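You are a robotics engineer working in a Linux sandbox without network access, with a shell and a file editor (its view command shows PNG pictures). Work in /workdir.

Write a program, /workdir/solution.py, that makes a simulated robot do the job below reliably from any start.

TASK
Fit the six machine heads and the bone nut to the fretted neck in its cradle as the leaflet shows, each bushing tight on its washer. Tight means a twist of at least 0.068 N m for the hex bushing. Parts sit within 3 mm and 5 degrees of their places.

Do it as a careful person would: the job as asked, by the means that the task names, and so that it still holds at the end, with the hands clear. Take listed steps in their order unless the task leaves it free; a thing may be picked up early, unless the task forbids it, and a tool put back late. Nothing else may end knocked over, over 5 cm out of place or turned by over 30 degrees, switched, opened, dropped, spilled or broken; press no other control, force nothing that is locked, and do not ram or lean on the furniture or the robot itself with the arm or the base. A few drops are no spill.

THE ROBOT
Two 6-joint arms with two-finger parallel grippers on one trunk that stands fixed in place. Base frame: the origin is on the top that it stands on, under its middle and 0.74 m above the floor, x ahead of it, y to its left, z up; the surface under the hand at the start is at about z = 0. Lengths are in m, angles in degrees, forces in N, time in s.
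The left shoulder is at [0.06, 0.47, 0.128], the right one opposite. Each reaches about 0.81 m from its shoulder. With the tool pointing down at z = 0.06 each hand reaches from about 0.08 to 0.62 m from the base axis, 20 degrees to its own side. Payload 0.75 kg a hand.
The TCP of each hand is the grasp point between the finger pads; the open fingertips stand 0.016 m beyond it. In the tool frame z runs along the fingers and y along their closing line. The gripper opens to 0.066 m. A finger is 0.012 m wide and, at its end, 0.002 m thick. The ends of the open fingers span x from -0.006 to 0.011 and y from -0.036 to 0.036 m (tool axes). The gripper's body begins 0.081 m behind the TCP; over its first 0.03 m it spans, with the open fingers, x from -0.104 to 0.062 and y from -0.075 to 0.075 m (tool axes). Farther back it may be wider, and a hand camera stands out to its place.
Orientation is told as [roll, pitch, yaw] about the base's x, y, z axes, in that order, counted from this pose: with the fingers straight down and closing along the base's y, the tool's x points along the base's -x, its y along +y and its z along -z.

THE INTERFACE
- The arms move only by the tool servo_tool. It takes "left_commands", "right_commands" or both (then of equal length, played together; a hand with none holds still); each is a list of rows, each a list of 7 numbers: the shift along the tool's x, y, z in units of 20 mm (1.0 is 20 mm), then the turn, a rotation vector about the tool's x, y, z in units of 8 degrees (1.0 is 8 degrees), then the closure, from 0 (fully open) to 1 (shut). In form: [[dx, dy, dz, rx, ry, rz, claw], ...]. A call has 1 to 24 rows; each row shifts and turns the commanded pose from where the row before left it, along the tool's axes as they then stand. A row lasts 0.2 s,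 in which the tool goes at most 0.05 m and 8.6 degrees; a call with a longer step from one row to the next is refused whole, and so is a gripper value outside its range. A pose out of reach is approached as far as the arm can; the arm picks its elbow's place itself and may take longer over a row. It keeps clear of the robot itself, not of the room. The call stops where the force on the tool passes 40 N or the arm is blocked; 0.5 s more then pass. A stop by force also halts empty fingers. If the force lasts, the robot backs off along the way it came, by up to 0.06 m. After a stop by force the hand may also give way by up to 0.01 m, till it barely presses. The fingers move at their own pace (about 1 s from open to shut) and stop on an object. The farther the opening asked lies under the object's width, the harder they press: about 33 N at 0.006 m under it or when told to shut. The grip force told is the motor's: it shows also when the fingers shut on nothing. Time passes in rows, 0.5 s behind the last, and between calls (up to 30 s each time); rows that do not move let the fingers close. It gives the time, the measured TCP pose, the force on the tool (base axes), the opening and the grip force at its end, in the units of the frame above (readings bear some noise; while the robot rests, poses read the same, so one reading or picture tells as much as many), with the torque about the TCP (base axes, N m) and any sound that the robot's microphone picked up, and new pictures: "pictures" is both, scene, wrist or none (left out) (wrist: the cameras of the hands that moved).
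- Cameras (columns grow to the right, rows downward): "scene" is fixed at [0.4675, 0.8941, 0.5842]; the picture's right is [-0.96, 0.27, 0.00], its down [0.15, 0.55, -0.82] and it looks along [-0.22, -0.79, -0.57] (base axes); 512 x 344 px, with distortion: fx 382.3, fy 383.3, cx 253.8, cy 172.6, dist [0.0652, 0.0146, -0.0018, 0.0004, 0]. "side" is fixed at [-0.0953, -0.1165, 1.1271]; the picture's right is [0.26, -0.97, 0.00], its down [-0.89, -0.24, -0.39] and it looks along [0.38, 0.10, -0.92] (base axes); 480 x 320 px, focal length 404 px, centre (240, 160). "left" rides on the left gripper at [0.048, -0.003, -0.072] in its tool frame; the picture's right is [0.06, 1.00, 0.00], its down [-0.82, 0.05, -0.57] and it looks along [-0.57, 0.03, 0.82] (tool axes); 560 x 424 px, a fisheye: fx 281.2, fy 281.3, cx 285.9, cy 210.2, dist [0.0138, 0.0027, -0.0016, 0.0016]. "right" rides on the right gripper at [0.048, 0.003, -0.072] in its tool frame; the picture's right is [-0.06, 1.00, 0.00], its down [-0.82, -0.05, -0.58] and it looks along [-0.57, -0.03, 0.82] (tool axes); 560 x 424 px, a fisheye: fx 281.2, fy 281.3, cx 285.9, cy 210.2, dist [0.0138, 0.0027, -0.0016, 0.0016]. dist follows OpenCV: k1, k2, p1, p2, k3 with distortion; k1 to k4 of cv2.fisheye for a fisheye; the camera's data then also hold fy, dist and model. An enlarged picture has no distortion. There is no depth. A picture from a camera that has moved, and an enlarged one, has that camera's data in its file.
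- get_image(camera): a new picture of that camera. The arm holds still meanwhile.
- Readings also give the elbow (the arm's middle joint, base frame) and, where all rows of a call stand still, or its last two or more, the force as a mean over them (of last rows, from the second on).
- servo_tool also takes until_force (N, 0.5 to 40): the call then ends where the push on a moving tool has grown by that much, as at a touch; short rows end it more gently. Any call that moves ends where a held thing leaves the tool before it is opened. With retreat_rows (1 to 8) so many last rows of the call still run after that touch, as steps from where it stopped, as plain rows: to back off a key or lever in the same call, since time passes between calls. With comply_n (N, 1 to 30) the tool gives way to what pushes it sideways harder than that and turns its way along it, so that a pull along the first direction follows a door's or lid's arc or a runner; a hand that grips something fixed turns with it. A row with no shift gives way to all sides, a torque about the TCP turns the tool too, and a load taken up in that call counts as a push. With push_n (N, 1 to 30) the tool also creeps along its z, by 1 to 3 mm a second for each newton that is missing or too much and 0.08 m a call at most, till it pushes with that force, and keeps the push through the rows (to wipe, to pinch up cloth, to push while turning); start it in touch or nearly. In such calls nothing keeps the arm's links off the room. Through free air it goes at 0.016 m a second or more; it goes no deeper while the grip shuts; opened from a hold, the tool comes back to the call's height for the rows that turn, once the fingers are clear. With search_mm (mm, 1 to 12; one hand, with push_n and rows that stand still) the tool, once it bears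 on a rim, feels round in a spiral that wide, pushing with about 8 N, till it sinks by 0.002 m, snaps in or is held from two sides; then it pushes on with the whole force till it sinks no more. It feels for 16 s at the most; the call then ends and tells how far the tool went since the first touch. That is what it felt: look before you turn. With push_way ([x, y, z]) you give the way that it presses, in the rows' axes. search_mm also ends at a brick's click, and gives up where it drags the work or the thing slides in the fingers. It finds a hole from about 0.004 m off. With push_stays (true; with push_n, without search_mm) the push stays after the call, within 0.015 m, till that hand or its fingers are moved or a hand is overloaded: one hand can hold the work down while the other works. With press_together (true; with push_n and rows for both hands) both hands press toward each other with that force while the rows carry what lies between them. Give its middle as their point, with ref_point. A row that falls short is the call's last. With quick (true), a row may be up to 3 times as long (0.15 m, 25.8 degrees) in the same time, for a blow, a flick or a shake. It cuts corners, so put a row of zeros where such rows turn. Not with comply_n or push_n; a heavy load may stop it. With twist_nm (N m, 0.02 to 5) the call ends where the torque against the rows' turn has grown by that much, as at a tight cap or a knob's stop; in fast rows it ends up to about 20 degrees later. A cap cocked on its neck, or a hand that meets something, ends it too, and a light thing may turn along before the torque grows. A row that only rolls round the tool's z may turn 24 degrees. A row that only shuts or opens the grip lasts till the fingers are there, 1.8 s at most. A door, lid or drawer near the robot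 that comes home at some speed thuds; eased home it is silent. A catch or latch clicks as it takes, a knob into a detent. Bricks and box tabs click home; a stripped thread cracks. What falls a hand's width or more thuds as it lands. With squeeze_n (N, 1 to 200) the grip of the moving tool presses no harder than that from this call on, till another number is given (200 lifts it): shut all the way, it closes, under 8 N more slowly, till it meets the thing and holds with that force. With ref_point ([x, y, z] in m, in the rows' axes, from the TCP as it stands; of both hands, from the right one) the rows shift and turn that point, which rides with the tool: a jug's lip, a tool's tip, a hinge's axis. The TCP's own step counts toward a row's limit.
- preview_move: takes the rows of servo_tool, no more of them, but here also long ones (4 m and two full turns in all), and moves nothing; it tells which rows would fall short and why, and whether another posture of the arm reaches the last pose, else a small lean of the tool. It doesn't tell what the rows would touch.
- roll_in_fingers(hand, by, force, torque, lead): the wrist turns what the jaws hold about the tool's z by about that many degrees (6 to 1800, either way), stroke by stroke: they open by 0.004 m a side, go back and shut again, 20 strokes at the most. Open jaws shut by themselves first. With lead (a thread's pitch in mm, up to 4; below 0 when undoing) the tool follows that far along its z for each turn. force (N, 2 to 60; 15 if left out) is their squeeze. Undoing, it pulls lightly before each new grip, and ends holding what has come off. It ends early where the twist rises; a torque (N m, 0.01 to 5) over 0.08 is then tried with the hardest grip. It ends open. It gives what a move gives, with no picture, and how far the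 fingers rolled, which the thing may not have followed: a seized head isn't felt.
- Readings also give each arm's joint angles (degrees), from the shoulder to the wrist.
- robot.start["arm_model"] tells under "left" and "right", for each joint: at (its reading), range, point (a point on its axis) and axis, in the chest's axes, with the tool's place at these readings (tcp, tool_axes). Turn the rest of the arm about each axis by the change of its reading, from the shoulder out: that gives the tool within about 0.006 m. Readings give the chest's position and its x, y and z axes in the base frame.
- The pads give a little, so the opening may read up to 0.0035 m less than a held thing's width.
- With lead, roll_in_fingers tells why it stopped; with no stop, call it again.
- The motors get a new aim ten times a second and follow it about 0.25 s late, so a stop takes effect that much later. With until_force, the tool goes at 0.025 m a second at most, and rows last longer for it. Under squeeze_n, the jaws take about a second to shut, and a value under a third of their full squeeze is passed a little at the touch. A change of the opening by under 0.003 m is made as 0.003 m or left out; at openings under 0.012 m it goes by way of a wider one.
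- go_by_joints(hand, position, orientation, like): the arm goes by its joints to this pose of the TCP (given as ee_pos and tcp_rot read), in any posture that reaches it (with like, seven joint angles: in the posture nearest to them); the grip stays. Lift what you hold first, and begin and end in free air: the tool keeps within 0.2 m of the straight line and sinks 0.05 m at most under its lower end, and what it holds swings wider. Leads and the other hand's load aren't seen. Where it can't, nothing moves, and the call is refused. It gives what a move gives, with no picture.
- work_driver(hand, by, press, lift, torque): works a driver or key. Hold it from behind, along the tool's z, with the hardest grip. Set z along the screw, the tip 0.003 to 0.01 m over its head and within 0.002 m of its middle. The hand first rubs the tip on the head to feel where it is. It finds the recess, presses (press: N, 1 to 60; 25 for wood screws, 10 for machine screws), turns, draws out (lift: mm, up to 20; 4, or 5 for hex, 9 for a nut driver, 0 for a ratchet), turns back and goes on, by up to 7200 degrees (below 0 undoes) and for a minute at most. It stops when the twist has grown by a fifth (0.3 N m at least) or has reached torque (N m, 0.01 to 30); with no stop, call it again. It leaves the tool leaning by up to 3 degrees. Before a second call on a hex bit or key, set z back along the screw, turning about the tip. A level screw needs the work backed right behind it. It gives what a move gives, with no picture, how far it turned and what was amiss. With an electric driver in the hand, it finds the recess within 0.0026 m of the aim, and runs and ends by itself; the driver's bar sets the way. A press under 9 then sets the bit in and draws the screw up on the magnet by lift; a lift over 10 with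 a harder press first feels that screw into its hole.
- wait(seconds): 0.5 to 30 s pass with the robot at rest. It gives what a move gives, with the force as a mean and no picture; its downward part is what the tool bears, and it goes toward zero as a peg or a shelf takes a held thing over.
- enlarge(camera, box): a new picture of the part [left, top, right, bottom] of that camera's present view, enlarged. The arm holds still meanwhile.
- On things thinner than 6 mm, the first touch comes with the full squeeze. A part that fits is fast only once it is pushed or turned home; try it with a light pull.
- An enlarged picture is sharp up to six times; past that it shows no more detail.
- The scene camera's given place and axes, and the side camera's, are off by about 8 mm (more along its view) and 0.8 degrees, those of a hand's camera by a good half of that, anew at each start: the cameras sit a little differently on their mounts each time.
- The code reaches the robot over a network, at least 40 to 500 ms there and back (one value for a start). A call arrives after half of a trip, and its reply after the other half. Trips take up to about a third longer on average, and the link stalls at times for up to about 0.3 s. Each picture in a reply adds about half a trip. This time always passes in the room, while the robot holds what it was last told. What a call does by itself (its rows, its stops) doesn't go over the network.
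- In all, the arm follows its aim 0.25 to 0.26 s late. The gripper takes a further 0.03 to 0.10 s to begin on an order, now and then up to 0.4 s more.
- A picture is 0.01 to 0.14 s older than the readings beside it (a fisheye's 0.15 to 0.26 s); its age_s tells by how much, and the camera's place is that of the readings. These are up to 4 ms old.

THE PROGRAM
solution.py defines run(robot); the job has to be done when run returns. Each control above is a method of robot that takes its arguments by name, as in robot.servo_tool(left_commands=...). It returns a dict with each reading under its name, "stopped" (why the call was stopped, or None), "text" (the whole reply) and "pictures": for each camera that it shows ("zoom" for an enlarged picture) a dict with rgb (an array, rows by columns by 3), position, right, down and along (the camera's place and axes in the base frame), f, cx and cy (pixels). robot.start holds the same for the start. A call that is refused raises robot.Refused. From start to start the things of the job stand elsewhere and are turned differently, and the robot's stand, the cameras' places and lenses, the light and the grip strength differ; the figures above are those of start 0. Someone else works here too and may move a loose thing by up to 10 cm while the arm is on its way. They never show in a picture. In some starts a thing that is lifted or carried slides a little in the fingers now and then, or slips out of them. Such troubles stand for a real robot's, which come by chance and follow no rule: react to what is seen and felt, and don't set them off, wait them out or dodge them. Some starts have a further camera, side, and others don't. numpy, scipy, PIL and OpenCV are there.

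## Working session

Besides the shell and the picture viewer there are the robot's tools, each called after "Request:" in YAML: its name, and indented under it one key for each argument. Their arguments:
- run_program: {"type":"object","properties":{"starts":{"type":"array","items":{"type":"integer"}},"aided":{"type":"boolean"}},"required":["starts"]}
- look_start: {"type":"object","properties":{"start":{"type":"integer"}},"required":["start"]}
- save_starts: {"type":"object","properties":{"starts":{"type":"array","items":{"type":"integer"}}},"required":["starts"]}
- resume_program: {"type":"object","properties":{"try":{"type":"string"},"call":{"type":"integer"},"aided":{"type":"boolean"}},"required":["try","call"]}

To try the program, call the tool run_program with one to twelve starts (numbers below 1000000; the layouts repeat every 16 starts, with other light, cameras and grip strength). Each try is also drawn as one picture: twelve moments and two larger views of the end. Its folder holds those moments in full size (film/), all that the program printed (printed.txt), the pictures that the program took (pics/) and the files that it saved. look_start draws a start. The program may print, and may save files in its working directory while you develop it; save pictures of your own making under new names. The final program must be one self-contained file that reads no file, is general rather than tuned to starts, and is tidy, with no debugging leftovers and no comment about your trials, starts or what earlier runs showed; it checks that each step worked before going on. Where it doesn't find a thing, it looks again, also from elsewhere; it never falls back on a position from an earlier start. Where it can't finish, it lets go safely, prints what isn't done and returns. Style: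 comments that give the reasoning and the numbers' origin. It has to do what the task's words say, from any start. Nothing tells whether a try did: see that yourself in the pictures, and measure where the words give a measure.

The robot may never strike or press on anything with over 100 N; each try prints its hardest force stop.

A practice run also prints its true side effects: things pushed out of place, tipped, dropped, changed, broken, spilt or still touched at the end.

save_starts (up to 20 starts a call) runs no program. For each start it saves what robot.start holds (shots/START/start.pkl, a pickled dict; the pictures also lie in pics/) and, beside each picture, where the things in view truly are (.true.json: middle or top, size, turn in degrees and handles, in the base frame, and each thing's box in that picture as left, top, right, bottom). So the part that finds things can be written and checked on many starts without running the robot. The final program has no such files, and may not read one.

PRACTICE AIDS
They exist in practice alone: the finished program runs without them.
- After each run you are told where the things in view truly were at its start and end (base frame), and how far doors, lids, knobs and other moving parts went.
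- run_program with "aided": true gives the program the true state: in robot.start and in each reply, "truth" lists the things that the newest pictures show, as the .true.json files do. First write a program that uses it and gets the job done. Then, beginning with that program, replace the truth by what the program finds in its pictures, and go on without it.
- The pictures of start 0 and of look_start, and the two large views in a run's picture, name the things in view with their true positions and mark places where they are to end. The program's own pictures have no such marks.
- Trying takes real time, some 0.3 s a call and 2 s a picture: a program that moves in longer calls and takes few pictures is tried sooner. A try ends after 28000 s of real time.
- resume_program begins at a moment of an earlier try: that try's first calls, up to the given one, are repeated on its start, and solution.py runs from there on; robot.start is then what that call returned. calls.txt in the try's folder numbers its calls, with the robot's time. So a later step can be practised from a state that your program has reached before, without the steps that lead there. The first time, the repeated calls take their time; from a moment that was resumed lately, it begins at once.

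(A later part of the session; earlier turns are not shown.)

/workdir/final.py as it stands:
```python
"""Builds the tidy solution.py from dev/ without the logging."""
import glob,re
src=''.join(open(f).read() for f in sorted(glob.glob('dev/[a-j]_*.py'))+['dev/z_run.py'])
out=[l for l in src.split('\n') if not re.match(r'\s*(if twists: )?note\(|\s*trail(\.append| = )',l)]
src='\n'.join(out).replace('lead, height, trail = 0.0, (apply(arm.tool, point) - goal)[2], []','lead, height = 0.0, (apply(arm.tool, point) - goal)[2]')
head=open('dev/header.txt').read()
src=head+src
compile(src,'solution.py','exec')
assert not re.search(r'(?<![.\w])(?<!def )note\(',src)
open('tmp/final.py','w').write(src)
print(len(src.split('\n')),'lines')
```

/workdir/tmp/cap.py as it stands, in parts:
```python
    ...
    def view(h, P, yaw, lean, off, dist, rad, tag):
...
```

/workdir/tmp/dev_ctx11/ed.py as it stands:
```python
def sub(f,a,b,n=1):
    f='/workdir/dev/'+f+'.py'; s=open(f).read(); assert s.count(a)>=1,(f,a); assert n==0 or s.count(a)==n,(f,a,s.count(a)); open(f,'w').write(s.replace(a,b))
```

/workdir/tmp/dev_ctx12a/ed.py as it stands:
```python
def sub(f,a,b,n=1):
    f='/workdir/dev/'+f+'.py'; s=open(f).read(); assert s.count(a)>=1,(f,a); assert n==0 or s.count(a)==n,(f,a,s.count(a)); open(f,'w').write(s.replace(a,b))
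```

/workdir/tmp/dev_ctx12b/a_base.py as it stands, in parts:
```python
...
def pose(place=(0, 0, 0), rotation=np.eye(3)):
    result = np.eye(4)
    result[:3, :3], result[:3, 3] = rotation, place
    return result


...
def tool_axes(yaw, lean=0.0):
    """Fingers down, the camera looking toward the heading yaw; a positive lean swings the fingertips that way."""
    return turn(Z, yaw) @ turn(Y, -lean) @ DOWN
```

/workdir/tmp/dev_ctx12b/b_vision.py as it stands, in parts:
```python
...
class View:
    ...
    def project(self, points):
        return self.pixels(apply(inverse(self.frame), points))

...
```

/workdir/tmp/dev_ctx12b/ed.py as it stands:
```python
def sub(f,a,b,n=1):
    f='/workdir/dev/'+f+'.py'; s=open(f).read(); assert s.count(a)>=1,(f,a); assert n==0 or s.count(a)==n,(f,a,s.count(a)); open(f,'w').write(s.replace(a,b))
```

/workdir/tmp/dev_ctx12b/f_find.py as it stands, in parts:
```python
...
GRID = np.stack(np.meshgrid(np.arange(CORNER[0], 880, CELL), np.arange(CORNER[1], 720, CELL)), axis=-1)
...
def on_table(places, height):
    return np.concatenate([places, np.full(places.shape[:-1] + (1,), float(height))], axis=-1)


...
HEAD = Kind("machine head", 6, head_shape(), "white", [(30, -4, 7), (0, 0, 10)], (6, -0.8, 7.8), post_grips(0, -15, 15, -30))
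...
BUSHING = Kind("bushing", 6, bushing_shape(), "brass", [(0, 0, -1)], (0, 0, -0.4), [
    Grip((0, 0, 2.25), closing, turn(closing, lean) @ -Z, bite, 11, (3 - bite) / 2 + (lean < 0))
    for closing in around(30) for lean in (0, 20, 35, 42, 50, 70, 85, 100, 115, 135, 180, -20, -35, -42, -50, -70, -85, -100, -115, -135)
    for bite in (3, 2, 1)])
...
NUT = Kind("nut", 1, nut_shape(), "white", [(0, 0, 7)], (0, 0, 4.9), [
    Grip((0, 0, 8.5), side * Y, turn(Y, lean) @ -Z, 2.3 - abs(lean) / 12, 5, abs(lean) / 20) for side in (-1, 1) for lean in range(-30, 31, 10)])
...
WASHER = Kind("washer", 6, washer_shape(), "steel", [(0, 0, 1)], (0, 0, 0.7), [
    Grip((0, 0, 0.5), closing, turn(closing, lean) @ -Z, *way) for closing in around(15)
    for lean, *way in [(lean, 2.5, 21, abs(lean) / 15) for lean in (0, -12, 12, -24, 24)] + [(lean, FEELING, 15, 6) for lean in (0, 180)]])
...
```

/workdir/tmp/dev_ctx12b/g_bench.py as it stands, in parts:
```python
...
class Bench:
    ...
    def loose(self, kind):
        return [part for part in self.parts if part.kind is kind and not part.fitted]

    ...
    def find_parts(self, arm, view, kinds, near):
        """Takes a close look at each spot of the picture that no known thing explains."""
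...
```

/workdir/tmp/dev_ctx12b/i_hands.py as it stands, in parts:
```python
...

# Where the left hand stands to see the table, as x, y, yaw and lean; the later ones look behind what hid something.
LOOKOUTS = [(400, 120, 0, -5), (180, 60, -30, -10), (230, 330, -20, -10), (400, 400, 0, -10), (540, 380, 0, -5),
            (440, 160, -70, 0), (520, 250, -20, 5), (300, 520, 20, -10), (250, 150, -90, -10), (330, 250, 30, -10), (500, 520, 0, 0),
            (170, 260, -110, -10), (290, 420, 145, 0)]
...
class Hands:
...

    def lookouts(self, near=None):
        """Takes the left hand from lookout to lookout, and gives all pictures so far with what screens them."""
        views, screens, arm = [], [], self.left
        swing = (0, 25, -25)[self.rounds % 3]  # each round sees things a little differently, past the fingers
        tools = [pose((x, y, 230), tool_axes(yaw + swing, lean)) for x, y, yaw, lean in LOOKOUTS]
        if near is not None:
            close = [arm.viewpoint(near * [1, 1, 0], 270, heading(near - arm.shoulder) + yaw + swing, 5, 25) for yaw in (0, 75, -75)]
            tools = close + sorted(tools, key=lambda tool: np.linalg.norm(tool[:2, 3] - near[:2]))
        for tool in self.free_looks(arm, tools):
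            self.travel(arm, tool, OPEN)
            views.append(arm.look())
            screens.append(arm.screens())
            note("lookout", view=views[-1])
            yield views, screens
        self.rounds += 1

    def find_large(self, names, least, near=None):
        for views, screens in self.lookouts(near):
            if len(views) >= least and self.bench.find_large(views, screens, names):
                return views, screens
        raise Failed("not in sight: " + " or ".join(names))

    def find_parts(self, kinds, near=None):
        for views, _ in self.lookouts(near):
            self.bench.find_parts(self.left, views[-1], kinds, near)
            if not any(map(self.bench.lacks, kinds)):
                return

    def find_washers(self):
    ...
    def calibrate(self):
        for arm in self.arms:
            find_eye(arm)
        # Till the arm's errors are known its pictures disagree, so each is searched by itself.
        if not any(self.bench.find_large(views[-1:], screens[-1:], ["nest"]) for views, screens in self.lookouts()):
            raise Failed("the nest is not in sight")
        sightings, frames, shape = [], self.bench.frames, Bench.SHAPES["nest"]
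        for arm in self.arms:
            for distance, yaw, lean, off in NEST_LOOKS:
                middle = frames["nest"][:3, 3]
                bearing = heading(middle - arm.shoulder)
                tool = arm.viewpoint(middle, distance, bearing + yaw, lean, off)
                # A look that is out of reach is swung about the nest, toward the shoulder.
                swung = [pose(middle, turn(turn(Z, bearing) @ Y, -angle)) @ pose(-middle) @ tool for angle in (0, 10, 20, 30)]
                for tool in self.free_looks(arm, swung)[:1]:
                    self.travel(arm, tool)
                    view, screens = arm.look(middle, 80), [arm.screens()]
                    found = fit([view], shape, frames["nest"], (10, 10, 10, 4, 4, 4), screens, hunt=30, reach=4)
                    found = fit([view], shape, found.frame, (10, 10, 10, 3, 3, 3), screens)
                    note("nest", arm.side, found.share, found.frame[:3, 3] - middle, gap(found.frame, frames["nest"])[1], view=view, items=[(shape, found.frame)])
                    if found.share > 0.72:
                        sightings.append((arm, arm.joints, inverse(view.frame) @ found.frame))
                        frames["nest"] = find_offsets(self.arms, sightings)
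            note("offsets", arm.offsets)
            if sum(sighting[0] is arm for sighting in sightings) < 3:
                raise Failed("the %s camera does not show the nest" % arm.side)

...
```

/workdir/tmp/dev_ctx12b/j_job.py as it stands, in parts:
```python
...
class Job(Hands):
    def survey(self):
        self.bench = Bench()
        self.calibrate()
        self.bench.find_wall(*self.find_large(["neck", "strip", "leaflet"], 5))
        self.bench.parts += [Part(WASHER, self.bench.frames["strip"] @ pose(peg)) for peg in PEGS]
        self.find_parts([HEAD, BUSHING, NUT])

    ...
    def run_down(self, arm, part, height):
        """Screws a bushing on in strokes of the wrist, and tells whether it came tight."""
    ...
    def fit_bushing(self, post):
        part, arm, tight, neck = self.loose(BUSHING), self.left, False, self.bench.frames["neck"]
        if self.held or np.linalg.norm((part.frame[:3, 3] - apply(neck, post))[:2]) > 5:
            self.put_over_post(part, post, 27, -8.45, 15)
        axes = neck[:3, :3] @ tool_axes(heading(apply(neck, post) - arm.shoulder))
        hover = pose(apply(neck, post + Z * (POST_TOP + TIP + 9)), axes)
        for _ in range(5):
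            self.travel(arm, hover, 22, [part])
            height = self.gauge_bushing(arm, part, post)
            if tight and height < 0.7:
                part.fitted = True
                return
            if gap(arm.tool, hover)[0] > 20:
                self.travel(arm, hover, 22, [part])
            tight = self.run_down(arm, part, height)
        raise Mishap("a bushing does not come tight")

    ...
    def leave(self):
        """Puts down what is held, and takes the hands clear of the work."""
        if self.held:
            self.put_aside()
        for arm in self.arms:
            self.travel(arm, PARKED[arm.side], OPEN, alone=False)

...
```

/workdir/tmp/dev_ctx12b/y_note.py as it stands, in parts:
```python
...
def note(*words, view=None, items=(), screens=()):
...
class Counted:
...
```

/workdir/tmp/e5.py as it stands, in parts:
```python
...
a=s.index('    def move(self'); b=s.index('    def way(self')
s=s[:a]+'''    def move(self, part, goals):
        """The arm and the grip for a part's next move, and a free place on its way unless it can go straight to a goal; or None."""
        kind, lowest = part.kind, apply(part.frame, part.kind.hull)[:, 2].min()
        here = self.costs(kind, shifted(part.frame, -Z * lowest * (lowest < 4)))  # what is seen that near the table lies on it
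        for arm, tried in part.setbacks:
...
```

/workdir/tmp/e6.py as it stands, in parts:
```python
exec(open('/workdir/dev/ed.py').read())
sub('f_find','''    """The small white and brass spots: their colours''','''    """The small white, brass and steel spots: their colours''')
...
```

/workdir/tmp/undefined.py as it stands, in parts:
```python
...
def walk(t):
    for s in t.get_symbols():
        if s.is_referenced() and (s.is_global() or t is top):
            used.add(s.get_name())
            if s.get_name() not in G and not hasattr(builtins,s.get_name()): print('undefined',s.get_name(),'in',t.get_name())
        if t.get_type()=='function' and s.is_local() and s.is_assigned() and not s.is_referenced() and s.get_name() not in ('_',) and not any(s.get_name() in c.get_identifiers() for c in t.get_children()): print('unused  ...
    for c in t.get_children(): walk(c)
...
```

```bash
cd /workdir && sed -n 22,105p dev/f_find.py; cat dev/y_note.py | head -60; cat mk.sh from.sh res.sh tmp/full.py
```

```text
def on_table(places, height):
    return np.concatenate([places, np.full(places.shape[:-1] + (1,), float(height))], axis=-1)


def hues(view):
    """A whole picture's hues, and where it shows something other than the black robot."""
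    tones = view.tones(0.7) @ HUE_MIX
    pixels = view.project(on_table(GRID[280:600:4, 90:400:4], 0).reshape(-1, 3))  # x 60 to 680, y -120 to 520
    seen = sample(tones, pixels[view.holds(pixels)][None])[0]
    seen = seen[seen[:, 0] > np.percentile(seen[:, 0], 90) - 0.9]
    apart = (seen[:, None] - seen[None, ::20]) * [0.4, 1, 1]
    alike = np.linalg.norm(apart, axis=2) < 0.1
    tones = tones - np.median(seen[alike[:, np.argmax(alike.sum(0))]], axis=0)  # the commonest tone is the table's
    black = (tones[..., 0] < -0.45) & (tones[..., 1] < 0.25) & (tones[..., 2] < 0.08)
    black = cv2.morphologyEx(black.astype(np.uint8), cv2.MORPH_OPEN, np.ones((7, 7)))
    return tones, cv2.dilate(black, np.ones((9, 9))) == 0


class Overview:
    """The table from above in cells of 4 mm, each from the nearest picture that shows it."""

    def __init__(self, views):
        self.points = on_table(GRID[::2, ::2], 10)
        self.hues = np.zeros(self.points.shape, np.float32)
        nearest = np.full(self.points.shape[:2], 600.0)
        for view in views:
            tones, clear = hues(view)
            pixels, distance = view.project(self.points), np.linalg.norm(self.points - view.frame[:3, 3], axis=2)
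            better = view.holds(pixels, 3) & (sample(clear.astype(np.float32), pixels) > 0.99) & (distance < nearest)
            self.hues[better], nearest[better] = sample(tones, pixels)[better], distance[better]
        self.power = np.sum(self.hues ** 2, axis=2) + np.float32(0.1) * (nearest == 600)  # unseen is not the same as bare

    def match(self, paint, yaws):
        """The correlation of a painted pattern where it fits best, and its pose there."""
        half = int(np.linalg.norm(paint[0][0], axis=1).max() / (2 * CELL)) + 1
        best = (-1.0, None)
        for yaw in yaws:
            pattern = np.zeros((2 * half + 1, 2 * half + 1, 4), np.float32)
            for outline, hue in paint:
                corners = ((outline @ turn(Z, yaw).T)[:, :2] / (2 * CELL) + half) * 16
                cv2.fillPoly(pattern, [corners.astype(np.int32)], (*hue, 1), shift=4)
            alike = sum(cv2.filter2D(self.hues[..., k], -1, pattern[..., k]) for k in range(3))
            own = np.sum(pattern[..., :3] ** 2)
            score = alike / np.sqrt(own * np.maximum(cv2.filter2D(self.power, -1, pattern[..., 3]), 0.3 * own))
            cell = np.unravel_index(np.argmax(score), score.shape)
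            if score[cell] > best[0]:
                best = score[cell], pose(self.points[cell] * [1, 1, 0], turn(Z, yaw))
        return best

    def paper_corner(self, relief):
        """The near left corner of the wide white area that is none of the known things; the wall lies farther back."""
        white = (self.hues[..., 0] > 0.17) & (self.hues[..., 1] < 0.25) & (relief.under(self.points) == 0)
        wide = cv2.morphologyEx(white.astype(np.uint8), cv2.MORPH_OPEN, np.ones((5, 9))) > 0
        wide &= self.points[..., 0] > self.points[relief.under(self.points) > 0][:, 0].mean()
        points = self.points[wide]
        return (1.0, pose(points[np.argmax(points @ [-5, 1, 0])] * [1, 1, 0])) if len(points) else (0.0, pose())


MARK_HEIGHT = 6.0  # a resting part shows its colour about this far over what it rests on


def spots(view, ground, near=None):
    """The small white, brass and steel spots: their colours and places, the largest first.

    A spot needs bare table about it, unless it lies within 120 mm of the place near which something has fallen.
    """
    tones, clear = hues(view)
    bare = (np.abs(tones - [-0.05, 0, 0]) < [0.25, 0.1, 0.07]).all(2).astype(np.float32)
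    excess = tones - (cv2.medianBlur(np.clip(128 + 100 * tones, 0, 255).astype(np.uint8), 41) - 128.0) / 100
    white = ((excess[..., 0] > 0.11) | (excess[..., 1] < -0.15) & (tones[..., 0] > 0.2)) & (tones[..., 1] < 0.27)
    brass = (excess[..., 1] > 0.3) & (tones[..., 2] > 0.08)
    steel = cv2.morphologyEx((excess[..., 0] > 0.07).astype(np.uint8), cv2.MORPH_CLOSE, np.ones((9, 9))) > 0  # fills a thin ring
    found = []
    for colour, marked, least, most in (("white", white, 60, 900), ("brass", brass, 35, 900), ("steel", steel, 90, 400)):
        marked = cv2.morphologyEx((marked & clear).astype(np.uint8), cv2.MORPH_OPEN, np.ones((3, 3)))
        _, _, stats, middles = cv2.connectedComponentsWithStats(marked)
        for count, pixel in zip(stats[1:, cv2.CC_STAT_AREA], middles[1:]):
            line = np.array([view.on_level(pixel, height + MARK_HEIGHT) for height in range(70, -1, -1)])
            point = line[np.argmax(line[:, 2] - MARK_HEIGHT < ground.under(line) + 0.5)]
            distance = np.linalg.norm(point - view.frame[:3, 3])
            area = count * (distance / view.focal[0]) ** 2
            if least < area < most and distance < 480 and view.holds(pixel, 12):
                ring = view.project(circle(16 if colour == "white" else 11, point[2], point))[None]
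                likely = sample(bare, ring).mean() > 0.55 or near is not None and np.linalg.norm((point - near)[:2]) < 120


import pickle, time
np.set_printoptions(precision=2, suppress=True, linewidth=200)
DEV = {"n": 0, "calls": 0, "t": 0.0}


def note(*words, view=None, items=(), screens=()):
    words = " ".join("%.2f" % w if isinstance(w, (float, np.floating)) else str(w) for w in words)
    tag = ""
    if view is not None:
        DEV["n"] += 1
        tag = " #%d" % DEV["n"]
        im = view.rgb.copy()
        for k, (shape, frame) in enumerate(items):
            for p in Trace(view, shape, frame, screens, 6.0).pixels:
                cv2.circle(im, tuple(np.round(p * 16).astype(int).tolist()), 12, [(255, 0, 0), (0, 80, 255), (255, 0, 255)][k % 3], -1, cv2.LINE_AA, 4)
        cv2.imwrite("n%03d.jpg" % DEV["n"], im[:, :, ::-1])
        with open("views.pkl", "ab") as f:
            pickle.dump((DEV["n"], {**view.__dict__, "rgb": cv2.imencode(".jpg", view.rgb, [1, 97])[1], "blurred": {}, "sloped": {}}, [frame for _, frame in items], [(s.low, s.high) for s in screens]), f)
    with open("log.txt", "a") as f:
        f.write("[%d %.0f] %s%s\n" % (DEV["calls"], DEV["t"], words, tag))


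class Counted:
    def __init__(self, robot):
        self.robot = robot

    def __getattr__(self, name):
        thing = getattr(self.robot, name)
        if name in ("start", "Refused"):
            return thing

        def call(**k):
            DEV["calls"] += 1
            reply = thing(**k)
            DEV["t"] = reply.get("t", DEV["t"])
            with open("replies.pkl", "ab") as f:
                pickle.dump((DEV["calls"], name, k, {a: b for a, b in reply.items() if a not in ("pictures", "text")}, [(a.aim, a.sides) for a in DEV.get("arms", [])]), f)
            if reply.get("truth"):
                DEV["truth"] = reply["truth"]
            if reply.get("stopped"):
                note("STOPPED", name, reply["stopped"])
            for line in reply["text"].split("\n"):
                if "sound" in line.lower() or "hear" in line.lower():
                    note("SOUND", line[:200])
            return reply
        return call


def checkpoint(job, name):
    arms = [{k: v for k, v in arm.__dict__.items() if k not in ("robot", "reply", "lens", "other")} for arm in job.arms]
    for arm, d in zip(job.arms, arms):
        d["lens"] = {**arm.lens.__dict__, "rgb": None, "blurred": {}, "sloped": {}}
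    parts = [{**p.__dict__, "kind": p.kind.name, "setbacks": []} for p in job.bench.parts]
    extra = {k: v for k, v in job.__dict__.items() if k not in ("robot", "bench", "left", "right", "arms", "held", "grip", "holder", "stop")}
    pickle.dump((arms, job.bench.frames, parts, extra), open("cp_%s.pkl" % name, "wb"))
    note("CHECKPOINT", name)


#!/bin/bash
cd /workdir; cat dev/[a-y]_*.py $1 > solution.py; python3 -c "import ast;ast.parse(open('solution.py').read())"
#!/bin/bash
# from.sh RUN STEP (0 survey, 1-6 heads, 7 neck, 8-13 washers, 14-19 bushings): resume after that step
cd /workdir; sed "s/DONE/$2/" tmp/from.py > tmp/_from.py; ./res.sh $1 $2 tmp/_from.py
#!/bin/bash
# res.sh RUN CHECKPOINT exp.py : solution.py with the checkpoint embedded as CP
cd /workdir; python3 -c "
import base64,sys
print('\nimport base64\nCP=base64.b64decode(%r)'%base64.b64encode(open('runs/$1/cp_$2.pkl','rb').read()))" > tmp/_cp.py
cat dev/[a-y]_*.py tmp/_cp.py $3 > solution.py; python3 -c "import ast;ast.parse(open('solution.py').read())"; grep "CHECKPOINT $2\$" runs/$1/log.txt


def run(robot):
    dev_run(Job(Counted(robot)))
```

View /workdir/runs/040_start187/film.png

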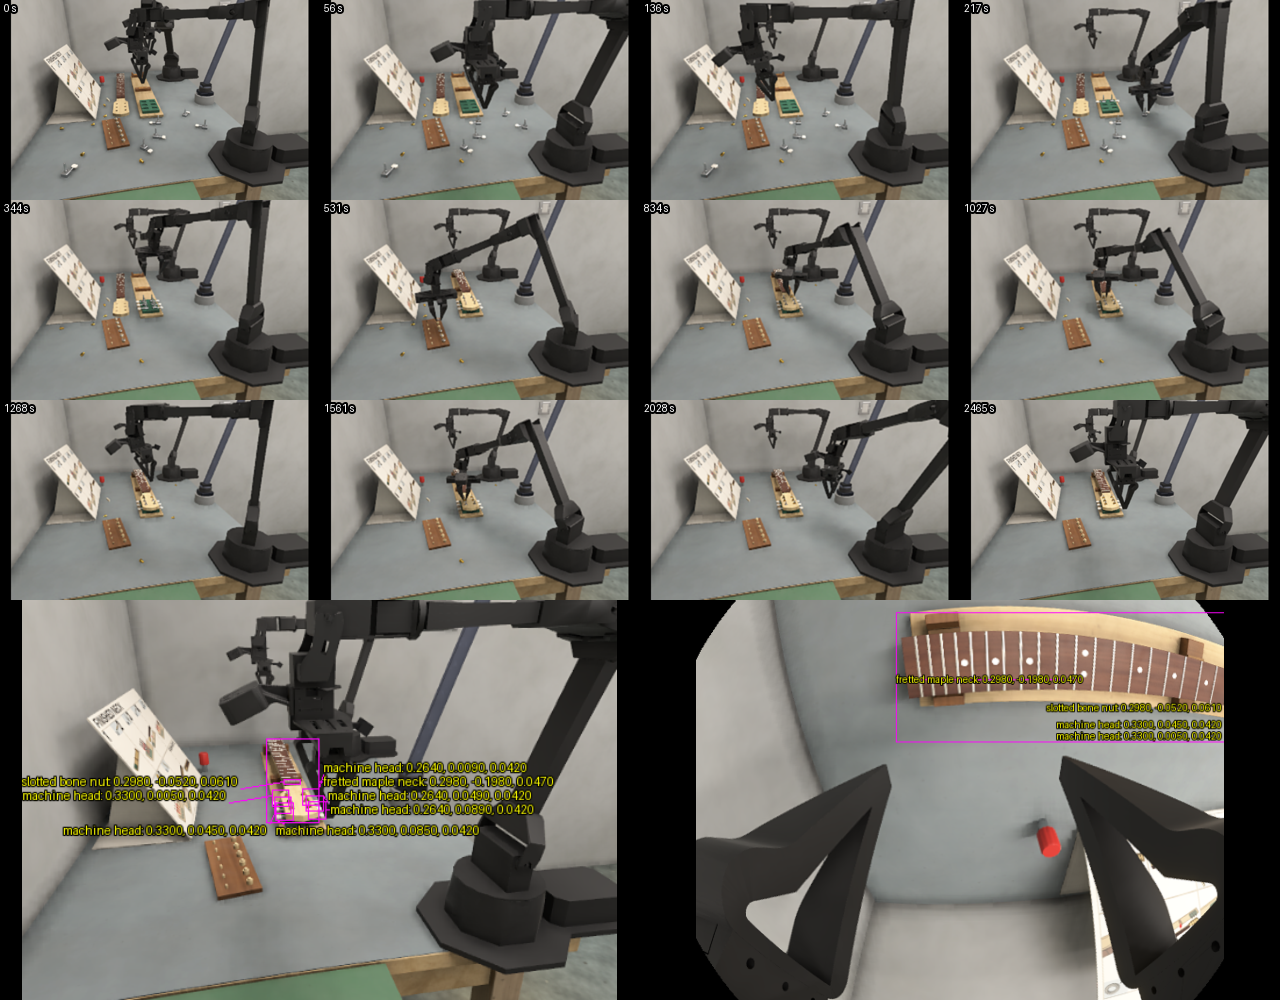

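```bash
cd /workdir && cat > tmp/e1.py <<'EOF'
exec(open('dev/ed.py').read())
sub('f_find', '''    pixels = view.project(on_table(GRID[280:600:4, 90:400:4], 0).reshape(-1, 3))  # x 60 to 680, y -120 to 520
''', '''    half = GRID[280:600:4, 90:400:4] * [1, np.sign(view.frame[1, 3] + 50)]  # x 60 to 680, y -120 to 520 toward the camera's side
    pixels = view.project(on_table(half, 0).reshape(-1, 3))
''')
sub('i_hands', '''# Where the left hand stands to see the table, as x, y, yaw and lean; the later ones look behind what hid something.
''', '''# Where the left hand stands to see the table, as x, y, yaw and lean; the later ones look behind what hid something.
# The right hand's places mirror them.
''')
sub('i_hands', '''    def lookouts(self, near=None):
        """Takes the left hand from lookout to lookout, and gives all pictures so far with what screens them."""
        views, screens, arm = [], [], self.left
''', '''    def lookouts(self, arm, near=None):
        """Takes a hand from lookout to lookout, and gives all pictures so far with what screens them."""
        views, screens, side = [], [], np.sign(arm.shoulder[1])
''')
sub('i_hands', '''pose((x, y, 230), tool_axes(yaw + swing, lean)) for x''', '''pose((x, side * y, 230), tool_axes(side * yaw + swing, lean)) for x''')
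sub('i_hands', '''        for views, screens in self.lookouts(near):
            if len(views) >= least''', '''        for views, screens in self.lookouts(self.left, near):
            if len(views) >= least''')
sub('i_hands', '''        for views, _ in self.lookouts(near):
            self.bench.find_parts(self.left, views[-1], kinds, near)
            if not any(map(self.bench.lacks, kinds)):
                return
''', '''        """Looks for the missing parts; the right hand only looks for what is not on the left, as where a part has rolled far."""
        for arm, first in ((self.left, near), (self.right, None)):
            for views, _ in self.lookouts(arm, first):
                self.bench.find_parts(arm, views[-1], kinds, near)
                if not any(map(self.bench.lacks, kinds)):
                    return
''')
sub('i_hands', '''for views, screens in self.lookouts()):''', '''for views, screens in self.lookouts(self.left)):''')
sub('j_job', '''self.loose(BUSHING), self.left, False, self.bench''', '''self.loose(BUSHING), self.left, 0, self.bench''')
sub('j_job', '''            if tight and height < 0.7:
''', '''            # With the hex turned some ways, the height reads up to 1.1 mm too great; then it has to come tight twice running.
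            if tight and height < (0.7 if tight == 1 else 1.5):
''')
sub('j_job', '''            tight = self.run_down(arm, part, height)
''', '''            tight = tight + 1 if self.run_down(arm, part, height) else 0
''')
EOF
python3 tmp/e1.py && grep -n "lookouts(" dev/*.py && sed -n 60,102p dev/y_note.py && cat > tmp/rl.py <<'EOF'


def run(robot):
    job = Job(Counted(robot))
    job.survey()
    known = sorted(job.bench.parts, key=lambda p: p.frame[1, 3])
    gone = [p for p in known if p.kind is not WASHER][:4]
    note("GONE", *[(p.kind.name, p.frame[:3, 3].round(1)) for p in gone])
    job.bench.parts = [p for p in known if p not in gone]
    for views, _ in job.lookouts(job.right):
        job.bench.find_parts(job.right, views[-1], [HEAD, BUSHING, NUT, WASHER], None)
    print([(p.kind.name, p.frame[:3, 3].round(1).tolist()) for p in gone])
    print([(p.kind.name, p.frame[:3, 3].round(1).tolist()) for p in job.bench.parts if p not in known])
    job.leave()
EOF
./mk.sh tmp/rl.py
```

```text
dev/i_hands.py:68:    def lookouts(self, arm, near=None):
dev/i_hands.py:85:        for views, screens in self.lookouts(self.left, near):
dev/i_hands.py:93:            for views, _ in self.lookouts(arm, first):
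dev/i_hands.py:117:        if not any(self.bench.find_large(views[-1:], screens[-1:], ["nest"]) for views, screens in self.lookouts(self.left)):

def restore(robot, data):
    arms, frames, parts, extra = pickle.loads(data)
    job = Job.__new__(Job)
    job.robot, job.bench, job.held, job.arms = robot, Bench(), None, []
    job.holder = job.last_seen = job.origin = None; job.sought = True; job.rounds = 0
    job.__dict__.update(extra)
    for d in arms:
        arm = Arm.__new__(Arm)
        arm.__dict__.update(d)
        arm.robot, arm.lens = robot, View.__new__(View)
        arm.lens.__dict__.update(d["lens"])
        job.arms.append(arm)
        before = arm.joints
        arm.note(robot.start)
        if np.abs(before - arm.joints).max() > 1:
            arm.aim, arm.sides, arm.claw = arm.joints.copy(), np.zeros(6), max(0.0, 1 - arm.opening / OPEN)
    job.left, job.right = job.arms
    job.left.other, job.right.other = job.right, job.left
    job.bench.frames = frames
    kinds = {k.name: k for k in (HEAD, BUSHING, NUT, WASHER)}
    for d in parts:
        part = Part(None, None)
        part.__dict__.update({"deferred": False, **d, "kind": kinds[d["kind"]]})
        job.bench.parts.append(part)
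    return job


def dev_run(job, first=0, skip=()):
    DEV["arms"] = job.arms
    for k, (name, step) in enumerate(job.steps()):
        if k < first or k in skip:
            continue
        try:
            job.attempt(step)
        except Failed as reason:
            note("FAILED", name, reason)
            print("FAILED", name, reason)
            break
        checkpoint(job, str(k))
    else:
        print("done")
    job.attempt(job.leave)
```

Request:
run_program:
  starts: [187,190,177]

```text
start 187: the program ran to its end; ended at 212 s after 113 calls; force stops 0; side effects: none; picture: runs/041_start187/film.png
truly, at the start (base frame, m): fretted maple neck middle [0.424, -0.229, 0.014], turned -91.0 degrees; slotted bone nut middle [0.492, -0.109, 0.005], turned -160.0 degrees; machine head middle [0.293, 0.189, 0.02], turned -93.0 degrees; dished washer middle [0.426, 0.312, 0.018], turned -82.0 degrees; machine head middle [0.581, 0.421, 0.02], turned 153.0 degrees; dished washer middle [0.431, 0.278, 0.018], turned -82.0 degrees; machine head middle [0.14, 0.13, 0.02], turned 143.0 degrees; dished washer middle [0.436, 0.245, 0.018], turned -82.0 degrees; machine head middle [0.296, 0.297, 0.02], turned 72.0 degrees; dished washer middle [0.441, 0.211, 0.018], turned -82.0 degrees; machine head middle [0.352, 0.363, 0.02], turned 42.0 degrees; dished washer middle [0.446, 0.177, 0.018], turned -82.0 degrees; machine head middle [0.116, 0.253, 0.02], turned -116.0 degrees; dished washer middle [0.451, 0.144, 0.018], turned -82.0 degrees; hex bushing middle [0.5, 0.084, 0.005], turned 30.0 degrees; hex bushing middle [0.375, 0.422, 0.005], turned 130.0 degrees
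truly, at the end (base frame, m): fretted maple neck middle [0.424, -0.229, 0.014], turned -91.0 degrees; slotted bone nut middle [0.492, -0.109, 0.005], turned -160.0 degrees; machine head middle [0.293, 0.189, 0.02], turned -93.0 degrees; dished washer middle [0.426, 0.312, 0.018], turned -82.0 degrees; machine head middle [0.581, 0.421, 0.02], turned 153.0 degrees; dished washer middle [0.431, 0.278, 0.018], turned -82.0 degrees; machine head middle [0.14, 0.13, 0.02], turned 143.0 degrees; dished washer middle [0.436, 0.245, 0.018], turned -82.0 degrees; machine head middle [0.296, 0.297, 0.02], turned 72.0 degrees; dished washer middle [0.441, 0.211, 0.018], turned -82.0 degrees; machine head middle [0.352, 0.363, 0.02], turned 42.0 degrees; dished washer middle [0.446, 0.177, 0.018], turned -82.0 degrees; machine head middle [0.116, 0.253, 0.02], turned -116.0 degrees; dished washer middle [0.451, 0.144, 0.018], turned -82.0 degrees; hex bushing middle [0.5, 0.084, 0.005], turned 30.0 degrees; hex bushing middle [0.375, 0.422, 0.005], turned 130.0 degrees
[('nut', [494.6, -111.5, -0.8]), ('bushing', [508.7, -40.9, 5.1]), ('bushing', [498.9, 83.2, 4.9]), ('machine head', [149.8, 139.5, 0.2])]
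[('bushing', [499.2, 82.4, 5.4]), ('machine head', [150.1, 137.6, -0.1]), ('bushing', [507.5, -40.5, 5.1]), ('nut', [494.5, -110.1, -0.7])]

start 190: the program ran to its end; ended at 223 s after 108 calls; force stops 0; side effects: none; picture: runs/041_start190/film.png
truly, at the start (base frame, m): fretted maple neck middle [0.43, -0.219, 0.014], turned -89.0 degrees; slotted bone nut middle [0.336, 0.275, 0.005], turned 2.0 degrees; machine head middle [0.451, 0.478, 0.02], turned -68.0 degrees; dished washer middle [0.457, 0.355, 0.018], turned -90.0 degrees; machine head middle [0.228, 0.338, 0.02], turned -86.0 degrees; dished washer middle [0.457, 0.321, 0.018], turned -90.0 degrees; machine head middle [0.396, 0.196, 0.02], turned 1.0 degrees; machine head middle [0.253, 0.463, 0.02], turned -16.0 degrees; machine head middle [0.323, 0.191, 0.02], turned -149.0 degrees; machine head middle [0.375, 0.423, 0.02], turned -122.0 degrees; hex bushing middle [0.575, 0.29, 0.005], turned -177.0 degrees; hex bushing middle [0.563, 0.401, 0.005], turned -150.0 degrees; hex bushing middle [0.454, 0.411, 0.005], turned -124.0 degrees; hex bushing middle [0.568, 0.202, 0.005], turned -149.0 degrees; hex bushing middle [0.276, 0.27, 0.005], turned 155.0 degrees; hex bushing middle [0.401, 0.313, 0.005], turned -70.0 degrees
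truly, at the end (base frame, m): fretted maple neck middle [0.43, -0.219, 0.014], turned -89.0 degrees; slotted bone nut middle [0.336, 0.275, 0.005], turned 2.0 degrees; machine head middle [0.451, 0.478, 0.02], turned -68.0 degrees; dished washer middle [0.457, 0.355, 0.018], turned -90.0 degrees; machine head middle [0.228, 0.338, 0.02], turned -86.0 degrees; dished washer middle [0.457, 0.321, 0.018], turned -90.0 degrees; machine head middle [0.396, 0.196, 0.02], turned 1.0 degrees; dished washer middle [0.457, 0.287, 0.018], turned -90.0 degrees; machine head middle [0.253, 0.463, 0.02], turned -16.0 degrees; dished washer middle [0.457, 0.253, 0.018], turned -90.0 degrees; machine head middle [0.323, 0.191, 0.02], turned -149.0 degrees; dished washer middle [0.457, 0.219, 0.018], turned -90.0 degrees; machine head middle [0.375, 0.423, 0.02], turned -122.0 degrees; dished washer middle [0.457, 0.185, 0.018], turned -90.0 degrees; hex bushing middle [0.575, 0.29, 0.005], turned -177.0 degrees; hex bushing middle [0.563, 0.401, 0.005], turned -150.0 degrees
[('machine head', [396.7, 185.0, -0.2]), ('machine head', [319.0, 204.4, -0.3]), ('bushing', [568.8, 204.5, 5.5]), ('bushing', [278.3, 270.6, 5.2])]
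[('machine head', [396.5, 185.2, -0.3]), ('machine head', [318.4, 203.6, -0.4])]

start 177: the program ran to its end; ended at 325 s after 133 calls; force stops 0; side effects: none; picture: runs/041_start177/film.png
truly, at the start (base frame, m): fretted maple neck middle [0.403, -0.222, 0.014], turned -90.0 degrees; slotted bone nut middle [0.125, 0.094, 0.005], turned -167.0 degrees; machine head middle [0.142, 0.223, 0.02], turned 67.0 degrees; dished washer middle [0.457, 0.355, 0.018], turned -90.0 degrees; machine head middle [0.489, 0.092, 0.02], turned 51.0 degrees; dished washer middle [0.457, 0.321, 0.018], turned -90.0 degrees; machine head middle [0.363, 0.271, 0.02], turned 170.0 degrees; dished washer middle [0.457, 0.287, 0.018], turned -90.0 degrees; machine head middle [0.588, 0.198, 0.02], turned 140.0 degrees; dished washer middle [0.457, 0.253, 0.018], turned -90.0 degrees; machine head middle [0.222, 0.335, 0.02], turned -15.0 degrees; dished washer middle [0.457, 0.219, 0.018], turned -90.0 degrees; machine head middle [0.59, 0.334, 0.02], turned -104.0 degrees; dished washer middle [0.457, 0.185, 0.018], turned -90.0 degrees; hex bushing middle [0.369, 0.421, 0.005], turned -93.0 degrees; hex bushing middle [0.338, 0.36, 0.005], turned 23.0 degrees
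truly, at the end (base frame, m): fretted maple neck middle [0.403, -0.222, 0.014], turned -90.0 degrees; slotted bone nut middle [0.125, 0.094, 0.005], turned -167.0 degrees; machine head middle [0.142, 0.223, 0.02], turned 67.0 degrees; dished washer middle [0.457, 0.355, 0.018], turned -90.0 degrees; machine head middle [0.489, 0.092, 0.02], turned 51.0 degrees; dished washer middle [0.457, 0.321, 0.018], turned -90.0 degrees; machine head middle [0.363, 0.271, 0.02], turned 170.0 degrees; dished washer middle [0.457, 0.287, 0.018], turned -90.0 degrees; machine head middle [0.588, 0.198, 0.02], turned 140.0 degrees; dished washer middle [0.457, 0.253, 0.018], turned -90.0 degrees; machine head middle [0.222, 0.335, 0.02], turned -15.0 degrees; dished washer middle [0.457, 0.219, 0.018], turned -90.0 degrees; machine head middle [0.59, 0.334, 0.02], turned -104.0 degrees; dished washer middle [0.457, 0.185, 0.018], turned -90.0 degrees; hex bushing middle [0.369, 0.421, 0.005], turned -93.0 degrees; hex bushing middle [0.338, 0.36, 0.005], turned 23.0 degrees
[('bushing', [120.6, 18.6, 5.5]), ('bushing', [466.8, 43.3, 4.2]), ('machine head', [490.3, 81.9, 0.2]), ('nut', [116.4, 91.8, -2.5])]
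[('bushing', [121.5, 17.2, 5.3]), ('bushing', [469.2, 42.7, 4.7]), ('machine head', [491.2, 82.3, 0.3]), ('nut', [117.4, 93.1, -0.9])]
```

```bash
cd /workdir && cat dev/d_parts.py dev/e_calib.py | cut -c1-200; python3 final.py; cat > tmp/unused.py <<'EOF'
import ast,sys,re
src=open(sys.argv[1]).read(); t=ast.parse(src)
for f in ast.walk(t):
    if isinstance(f,ast.FunctionDef):
        st={n.id for n in ast.walk(f) if isinstance(n,ast.Name) and isinstance(n.ctx,ast.Store)}|{a.arg for a in f.args.args}
        ld={n.id for n in ast.walk(f) if isinstance(n,ast.Name) and isinstance(n.ctx,ast.Load)}
        u=st-ld-{'_','self'}
        if u: print('unused in',f.name,u)
names=[n.name for n in ast.walk(t) if isinstance(n,(ast.FunctionDef,ast.ClassDef))]+[n.id for s in t.body if isinstance(s,ast.Assign) for n in ast.walk(s) if isinstance(n,ast.Name) and isinstance(n.ctx,ast.Store)]
for n in sorted(set(names)):
    if len(re.findall(r'\b'+n+r'\b',src))<2: print('once:',n)
at={n.attr for n in ast.walk(t) if isinstance(n,ast.Attribute) and isinstance(n.ctx,ast.Store)}-{n.attr for n in ast.walk(t) if isinstance(n,ast.Attribute) and isinstance(n.ctx,ast.Load)}
print('attrs never read',at)
print('longest',max(map(len,src.split('\n'))), sum(len(l)>140 for l in src.split('\n')))
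EOF
python3 tmp/unused.py tmp/final.py; grep -nEi "trial|start [0-9]|run [0-9]|earlier|debug|print\(|open\(|pickle|truth|measured" tmp/final.py | cut -c1-200
```

```text
# ---------------------------------------------------------------- the shapes, as measured in close-up pictures

TIP = 16.0  # the fingertips stand this far beyond the TCP
PAD = 3.75  # and their middle this far along the tool's x
FINGERTIPS = np.array([PAD, 0, TIP])
NEST_TOP = 27.0
POSTS = [np.array([x, y, 0.0]) for y in (-40, 0, 40) for x in (-20, 20)]  # about the middle of the nest and of the holes


def finger_solids(opening, length):
    """The last mm of the fingers: 10 by 1.5 mm at the tip, wider and thicker farther up."""
    def outline(side, up):
        xs = (PAD - 5 - 0.361 * up, PAD + 5 + 0.19 * up)
        ys = (side * (opening / 2 - 0.12 + 0.106 * up), side * (opening / 2 + 1.37 + 0.476 * up))
        return [[xs[i], ys[k], TIP - up] for i, k in ((0, 0), (1, 0), (1, 1), (0, 1))]
    return [Solid(outline(side, 0), outline(side, length)) for side in (-1, 1)]


def finger_shape(opening):
    solids = finger_solids(opening, 30)
    return Shape(solids).draw([segments(solid.low) for solid in solids])


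def block_points(xs, ys, zs, step):
    lines = [np.linspace(low, high, 2 + int((high - low) / step)) for low, high in (xs, ys, zs)]
    points = np.stack(np.meshgrid(*lines), axis=-1).reshape(-1, 3)
    return points[((points == points.min(0)) | (points == points.max(0))).any(1)]


# The rail, the camera, the gripper's motor and the wrist, each with 5 mm to spare.
HAND_BODY = np.vstack([block_points(*spans, 18) for spans in (
    ((-38, 38), (-80, 80), (-103, -68)), ((33, 67), (-20, 20), (-105, -64)), ((-109, -35), (-31, 31), (-140, -90)),
    ((-40, 40), (-40, 40), (-250, -140)))])


@functools.lru_cache(None)
def hand_points(opening):
    """Points all over the hand at a whole number of mm of opening, closer together toward the fingertips."""
    points = [HAND_BODY]
    for up in (0.01, 2, 4, 7, 10, 14, 19, 25, 32, 40, 50, 61, 72):
        for finger in finger_solids(opening, up):
            low, high = finger.high.min(0), finger.high.max(0) + X * up / 7  # the fingers bulge toward the camera
            points.append(block_points(*zip(low, high), 5 + up / 8))
    return np.unique(np.vstack(points), axis=0)


def head_shape():
    """Origin under the post; the button points along x."""
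    shape = Shape().stack([oblong(11, 10, 3.2, 0), oblong(11, 10, 3.2, 9.75), oblong(9.8, 8.8, 2, 11)])
    post = [(4.7, 11), (4.7, 14.3), (3, 16.5), (3, 32.9), (2.25, 35), (3, 37), (3, 38.6), (2, 40)]
    shape.stack([circle(radius, height) for radius, height in post], drawn=[0, 7])
    shape.stack([oblong(7, 9, 5.2, 2.9, (30, -4)), oblong(7, 9, 5.2, 7, (30, -4)), oblong(6, 8, 4.2, 8, (30, -4))])
    stem = [circle(1.75, x, (-4, 5), 16)[:, [2, 0, 1]] for x in (11, 23)]
    return shape.stack(stem, drawn=[])


def bushing_shape():
    """Origin under the hex, which is 10 mm across its flats; the thread points along -z."""
    shape = Shape().stack([circle(5.77, 0, sides=6), circle(5.77, 4.5, sides=6)])
    shape.stack([circle(3.45, -8.45), circle(3.75, -8.15), circle(3.75, 0)], drawn=[0])
    return shape.draw(segments(circle(3.05, 4.5)))


def washer_shape():
    """Origin in the middle of its underside, which is plain; both edges of its top are chamfered."""
    shape = Shape(blocks=[Solid(circle(7.4, 0), circle(7.1, 0.7))])
    shape.draw([segments(circle(radius, height)) for radius, height in ((7.5, 0.3), (6.58, 1.5), (4.96, 1.5), (4.23, 0.77))], Z)
    return shape.draw([segments(circle(radius, 0)) for radius in (7.5, 4.23)], -Z)


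def nest_shape():
    """Origin in the middle of the nest's top, y toward the near end of the cradle."""
    shape = Shape().draw(segments(oblong(39, 66.1, 3.3, 0)))
    foot = segments(oblong(39, 66.1, 3.3, -13))
    shape.draw(foot, np.cross(foot[:, 1] - foot[:, 0], Z))
    for x, y, _ in POSTS:
        side = np.sign(x)
        groove = y - 4 * side

        def in_groove(pairs):
            return (np.abs(pairs[:, :, 1].mean(1) - groove) < 5) & (side * pairs[:, :, 0].mean(1) > 28)
        shape.hollow([oblong(11.7, 10.75, 2.7, height, (x, y)) for height in (-0.3, -5.4)], in_groove)
        shape.draw([[[31.7 * side, groove + d, -0.4], [39 * side, groove + d, -0.4]] for d in (-3.73, 3.73)])
    return shape.draw(segments([[-51.7, -200, -13.2], [-51.7, 86.8, -13.2], [51.7, 86.8, -13.2], [51.7, -200, -13.2]], False))


def ends_of(rows, height):
    """The outline of a body that is symmetric about y, from (half width, y) pairs."""
    return np.array([[x, y, height] for x, y in rows] + [[-x, y, height] for x, y in rows[::-1] if x], float)


def box(half_x, ys, zs):
    return Solid(*(ends_of([(half_x, y) for y in ys], z) for z in zs))


HEADSTOCK = [(22, -84), (26.9, -72), (35.3, -60), (36.3, 63.2), (22, 74.2), (0, 81)]
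HEADSTOCK_TOP, FRETBOARD_TOP = 14.0, 28.15
SLOT = np.array([0, -98.9, 24.1])  # the middle of the nut slot's floor; the slot is 5.67 mm wide
HEEL = -572.0


def neck_half_width(y):
    return np.interp(y, [HEEL, SLOT[1]], [28, 20.65])


def neck_shape():
    """Origin on the back, amid the six holes; y points to the headstock's tip."""
    top = ends_of(HEADSTOCK, HEADSTOCK_TOP)
    shape = Shape(blocks=[Solid(ends_of(HEADSTOCK[2:], 0), ends_of(HEADSTOCK[2:], HEADSTOCK_TOP - 0.1))])
    shape.draw(segments(top, False)).draw([segments(circle(5.05, HEADSTOCK_TOP, post)) for post in POSTS])
    for near, far in ((-89.85, -96.07), (-101.74, -150)):
        rows = [(neck_half_width(y), y) for y in (far, near)]
        shape.blocks.append(Solid(ends_of(rows, 22.5), ends_of(rows, FRETBOARD_TOP - 0.1)))
        shape.draw(segments(ends_of(rows, FRETBOARD_TOP), far > -100))
    return shape


def fretboard_shape(near, far):
    """The fretboard's edges and frets between two places along the neck; the scale is 648 mm."""
    shape = Shape().draw([[[side * neck_half_width(y), y, FRETBOARD_TOP] for y in (near, far)] for side in (-1, 1)])
    for y in -101.74 - 648 * (1 - 2 ** (-np.arange(1, 22) / 12)):
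        if far < y < near:
            shape.draw([[[side * (neck_half_width(y) - 1), y + d, FRETBOARD_TOP + 0.3] for side in (-1, 1)] for d in (-1.08, 1.08)])
    return shape


def nut_shape():
    """Origin in the middle of its underside, x along it; six string slots cross its top."""
    shape = Shape().stack([oblong(21, 2.49, 0.64, 0.3), oblong(21, 2.49, 0.64, 9.4)])
    return shape.draw([[[x + d, y, 9.95] for y in (-2.3, 2.3)] for x in np.arange(-17.5, 18, 7) for d in (-0.45, 0.45)], Z)


PEGS = [np.array([-19.85, y, 17.0]) for y in np.arange(-85, 86, 34)]  # where the washers rest on the strip
PINS = [peg * [-1, 1, 1] for peg in PEGS]  # the bare row beside them, which has no shoulders
PEG_TOP = 3.7  # over its shoulder
PEG_TOPS = sum((Shape().stack([circle(3.72, 2), circle(2.64, PEG_TOP)], drawn=[1]).moved(pose(peg)) for peg in PEGS), Shape())


def strip_shape():
    return Shape().stack([oblong(38, 105, 1, 0), oblong(38, 105, 1, 8.06)])


def leaflet_shape():
    """Origin under the left end of its lower edge; it leans back along x."""
    return Shape().draw(segments([[0, -424, 4], [0, 0, 4], [147, 0, 266], [147, -424, 266]]))


# ---------------------------------------------------------------- finding the cameras' and the joints' errors

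def find_eye(arm):
    """The camera sits some mm off its told place; the open fingers in its picture tell where it is."""
    for _ in range(5):
        arm.set_opening(OPEN)
        view = arm.look(apply(arm.tool, [PAD, 0, TIP - 5]), 52)
        view.frame = arm.eye
        # From a guess at the wrong distance only one finger fits, which makes a share of up to 0.84.
        fits = [fit([view], finger_shape(arm.opening), pose(), (7, 7, 7, 0.6, 0.6, 0.6), hunt=14, reach=3,
                    start=pose(distance * unit(FINGERTIPS - arm.eye[:3, 3]))) for distance in range(-20, 21, 5)]
        fingers = max(fits, key=lambda found: found.share)
        note("fingers", fingers.share, fingers.frame[:3, 3])
        if fingers.share > 0.85:
            arm.eye = arm.first_eye = inverse(fingers.frame) @ arm.eye
            return
        arm.follow([pose(arm.tool[:3, 3] + [-10, 0, 10], turn(Z, 20) @ arm.tool[:3, :3])])  # for another background
    raise Failed("the %s camera does not show the fingers" % arm.side)


def find_offsets(arms, sightings):
    """Sets the joint offsets and camera mounts that make all sightings of the nest agree, and returns the nest's pose.

    A sighting is an arm, its joints as read and the nest's pose in its camera's frame. The nest is level, 27 mm high.
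    """
    tips = pose([0, 0, TIP])

    def unpack(values):
        nest, own = pose([*values[:2], NEST_TOP], turn(Z, values[2])), dict(zip(arms, values[3:].reshape(-1, 12)))
        eyes = {arm: tips @ pose(own[arm][6:9], turn(np.radians(own[arm][9:]))) @ inverse(tips) @ arm.first_eye for arm in arms}
        return nest, {arm: own[arm][:6] for arm in arms}, eyes

    def misses(values):
        nest, offsets, eyes = unpack(values)
        seen = [arm.forward(joints + offsets[arm]) @ eyes[arm] @ sighted for arm, joints, sighted in sightings]
        apart = [np.r_[(frame[:3, 3] - nest[:3, 3]) / 0.5, turn_vector(frame[:3, :3] @ nest[:3, :3].T) / np.radians(0.2)]
                 for frame in seen]
        # The offsets come to about 3 degrees; the fingers gave the camera's place to 0.3 mm and 0.3 degrees.
        return np.concatenate(apart + [values[3:] / np.tile(np.repeat([3, 0.3], 6), len(arms))])

    arm, joints, sighted = sightings[0]
    first = arm.forward(joints) @ arm.first_eye @ sighted
    values = least_squares(misses, np.r_[first[:2, 3], heading(first[:3, 0]), np.zeros(12 * len(arms))]).x
    nest, offsets, eyes = unpack(least_squares(misses, values, loss="soft_l1", f_scale=2).x)
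    for arm in arms:
        arm.offsets, arm.eye = offsets[arm], eyes[arm]
    return nest
2026 lines
unused in see_nest {'spot'}
unused in see_on_post {'off'}
once: __add__
once: run
attrs never read {'force'}
longest 158 8
504:        """How many degrees friction makes each joint trail its command (measured); the shoulder's grows with its load."""
672:# ---------------------------------------------------------------- the shapes, as measured in close-up pictures
2017:            print("Not done: %s. Reason: %s." % (", ".join(name for name, _ in steps[k:]), reason))
2020:        print("The machine heads, washers, bushings and the nut are fitted.")
2024:        print("The hands are not parked: %s." % reason)
```

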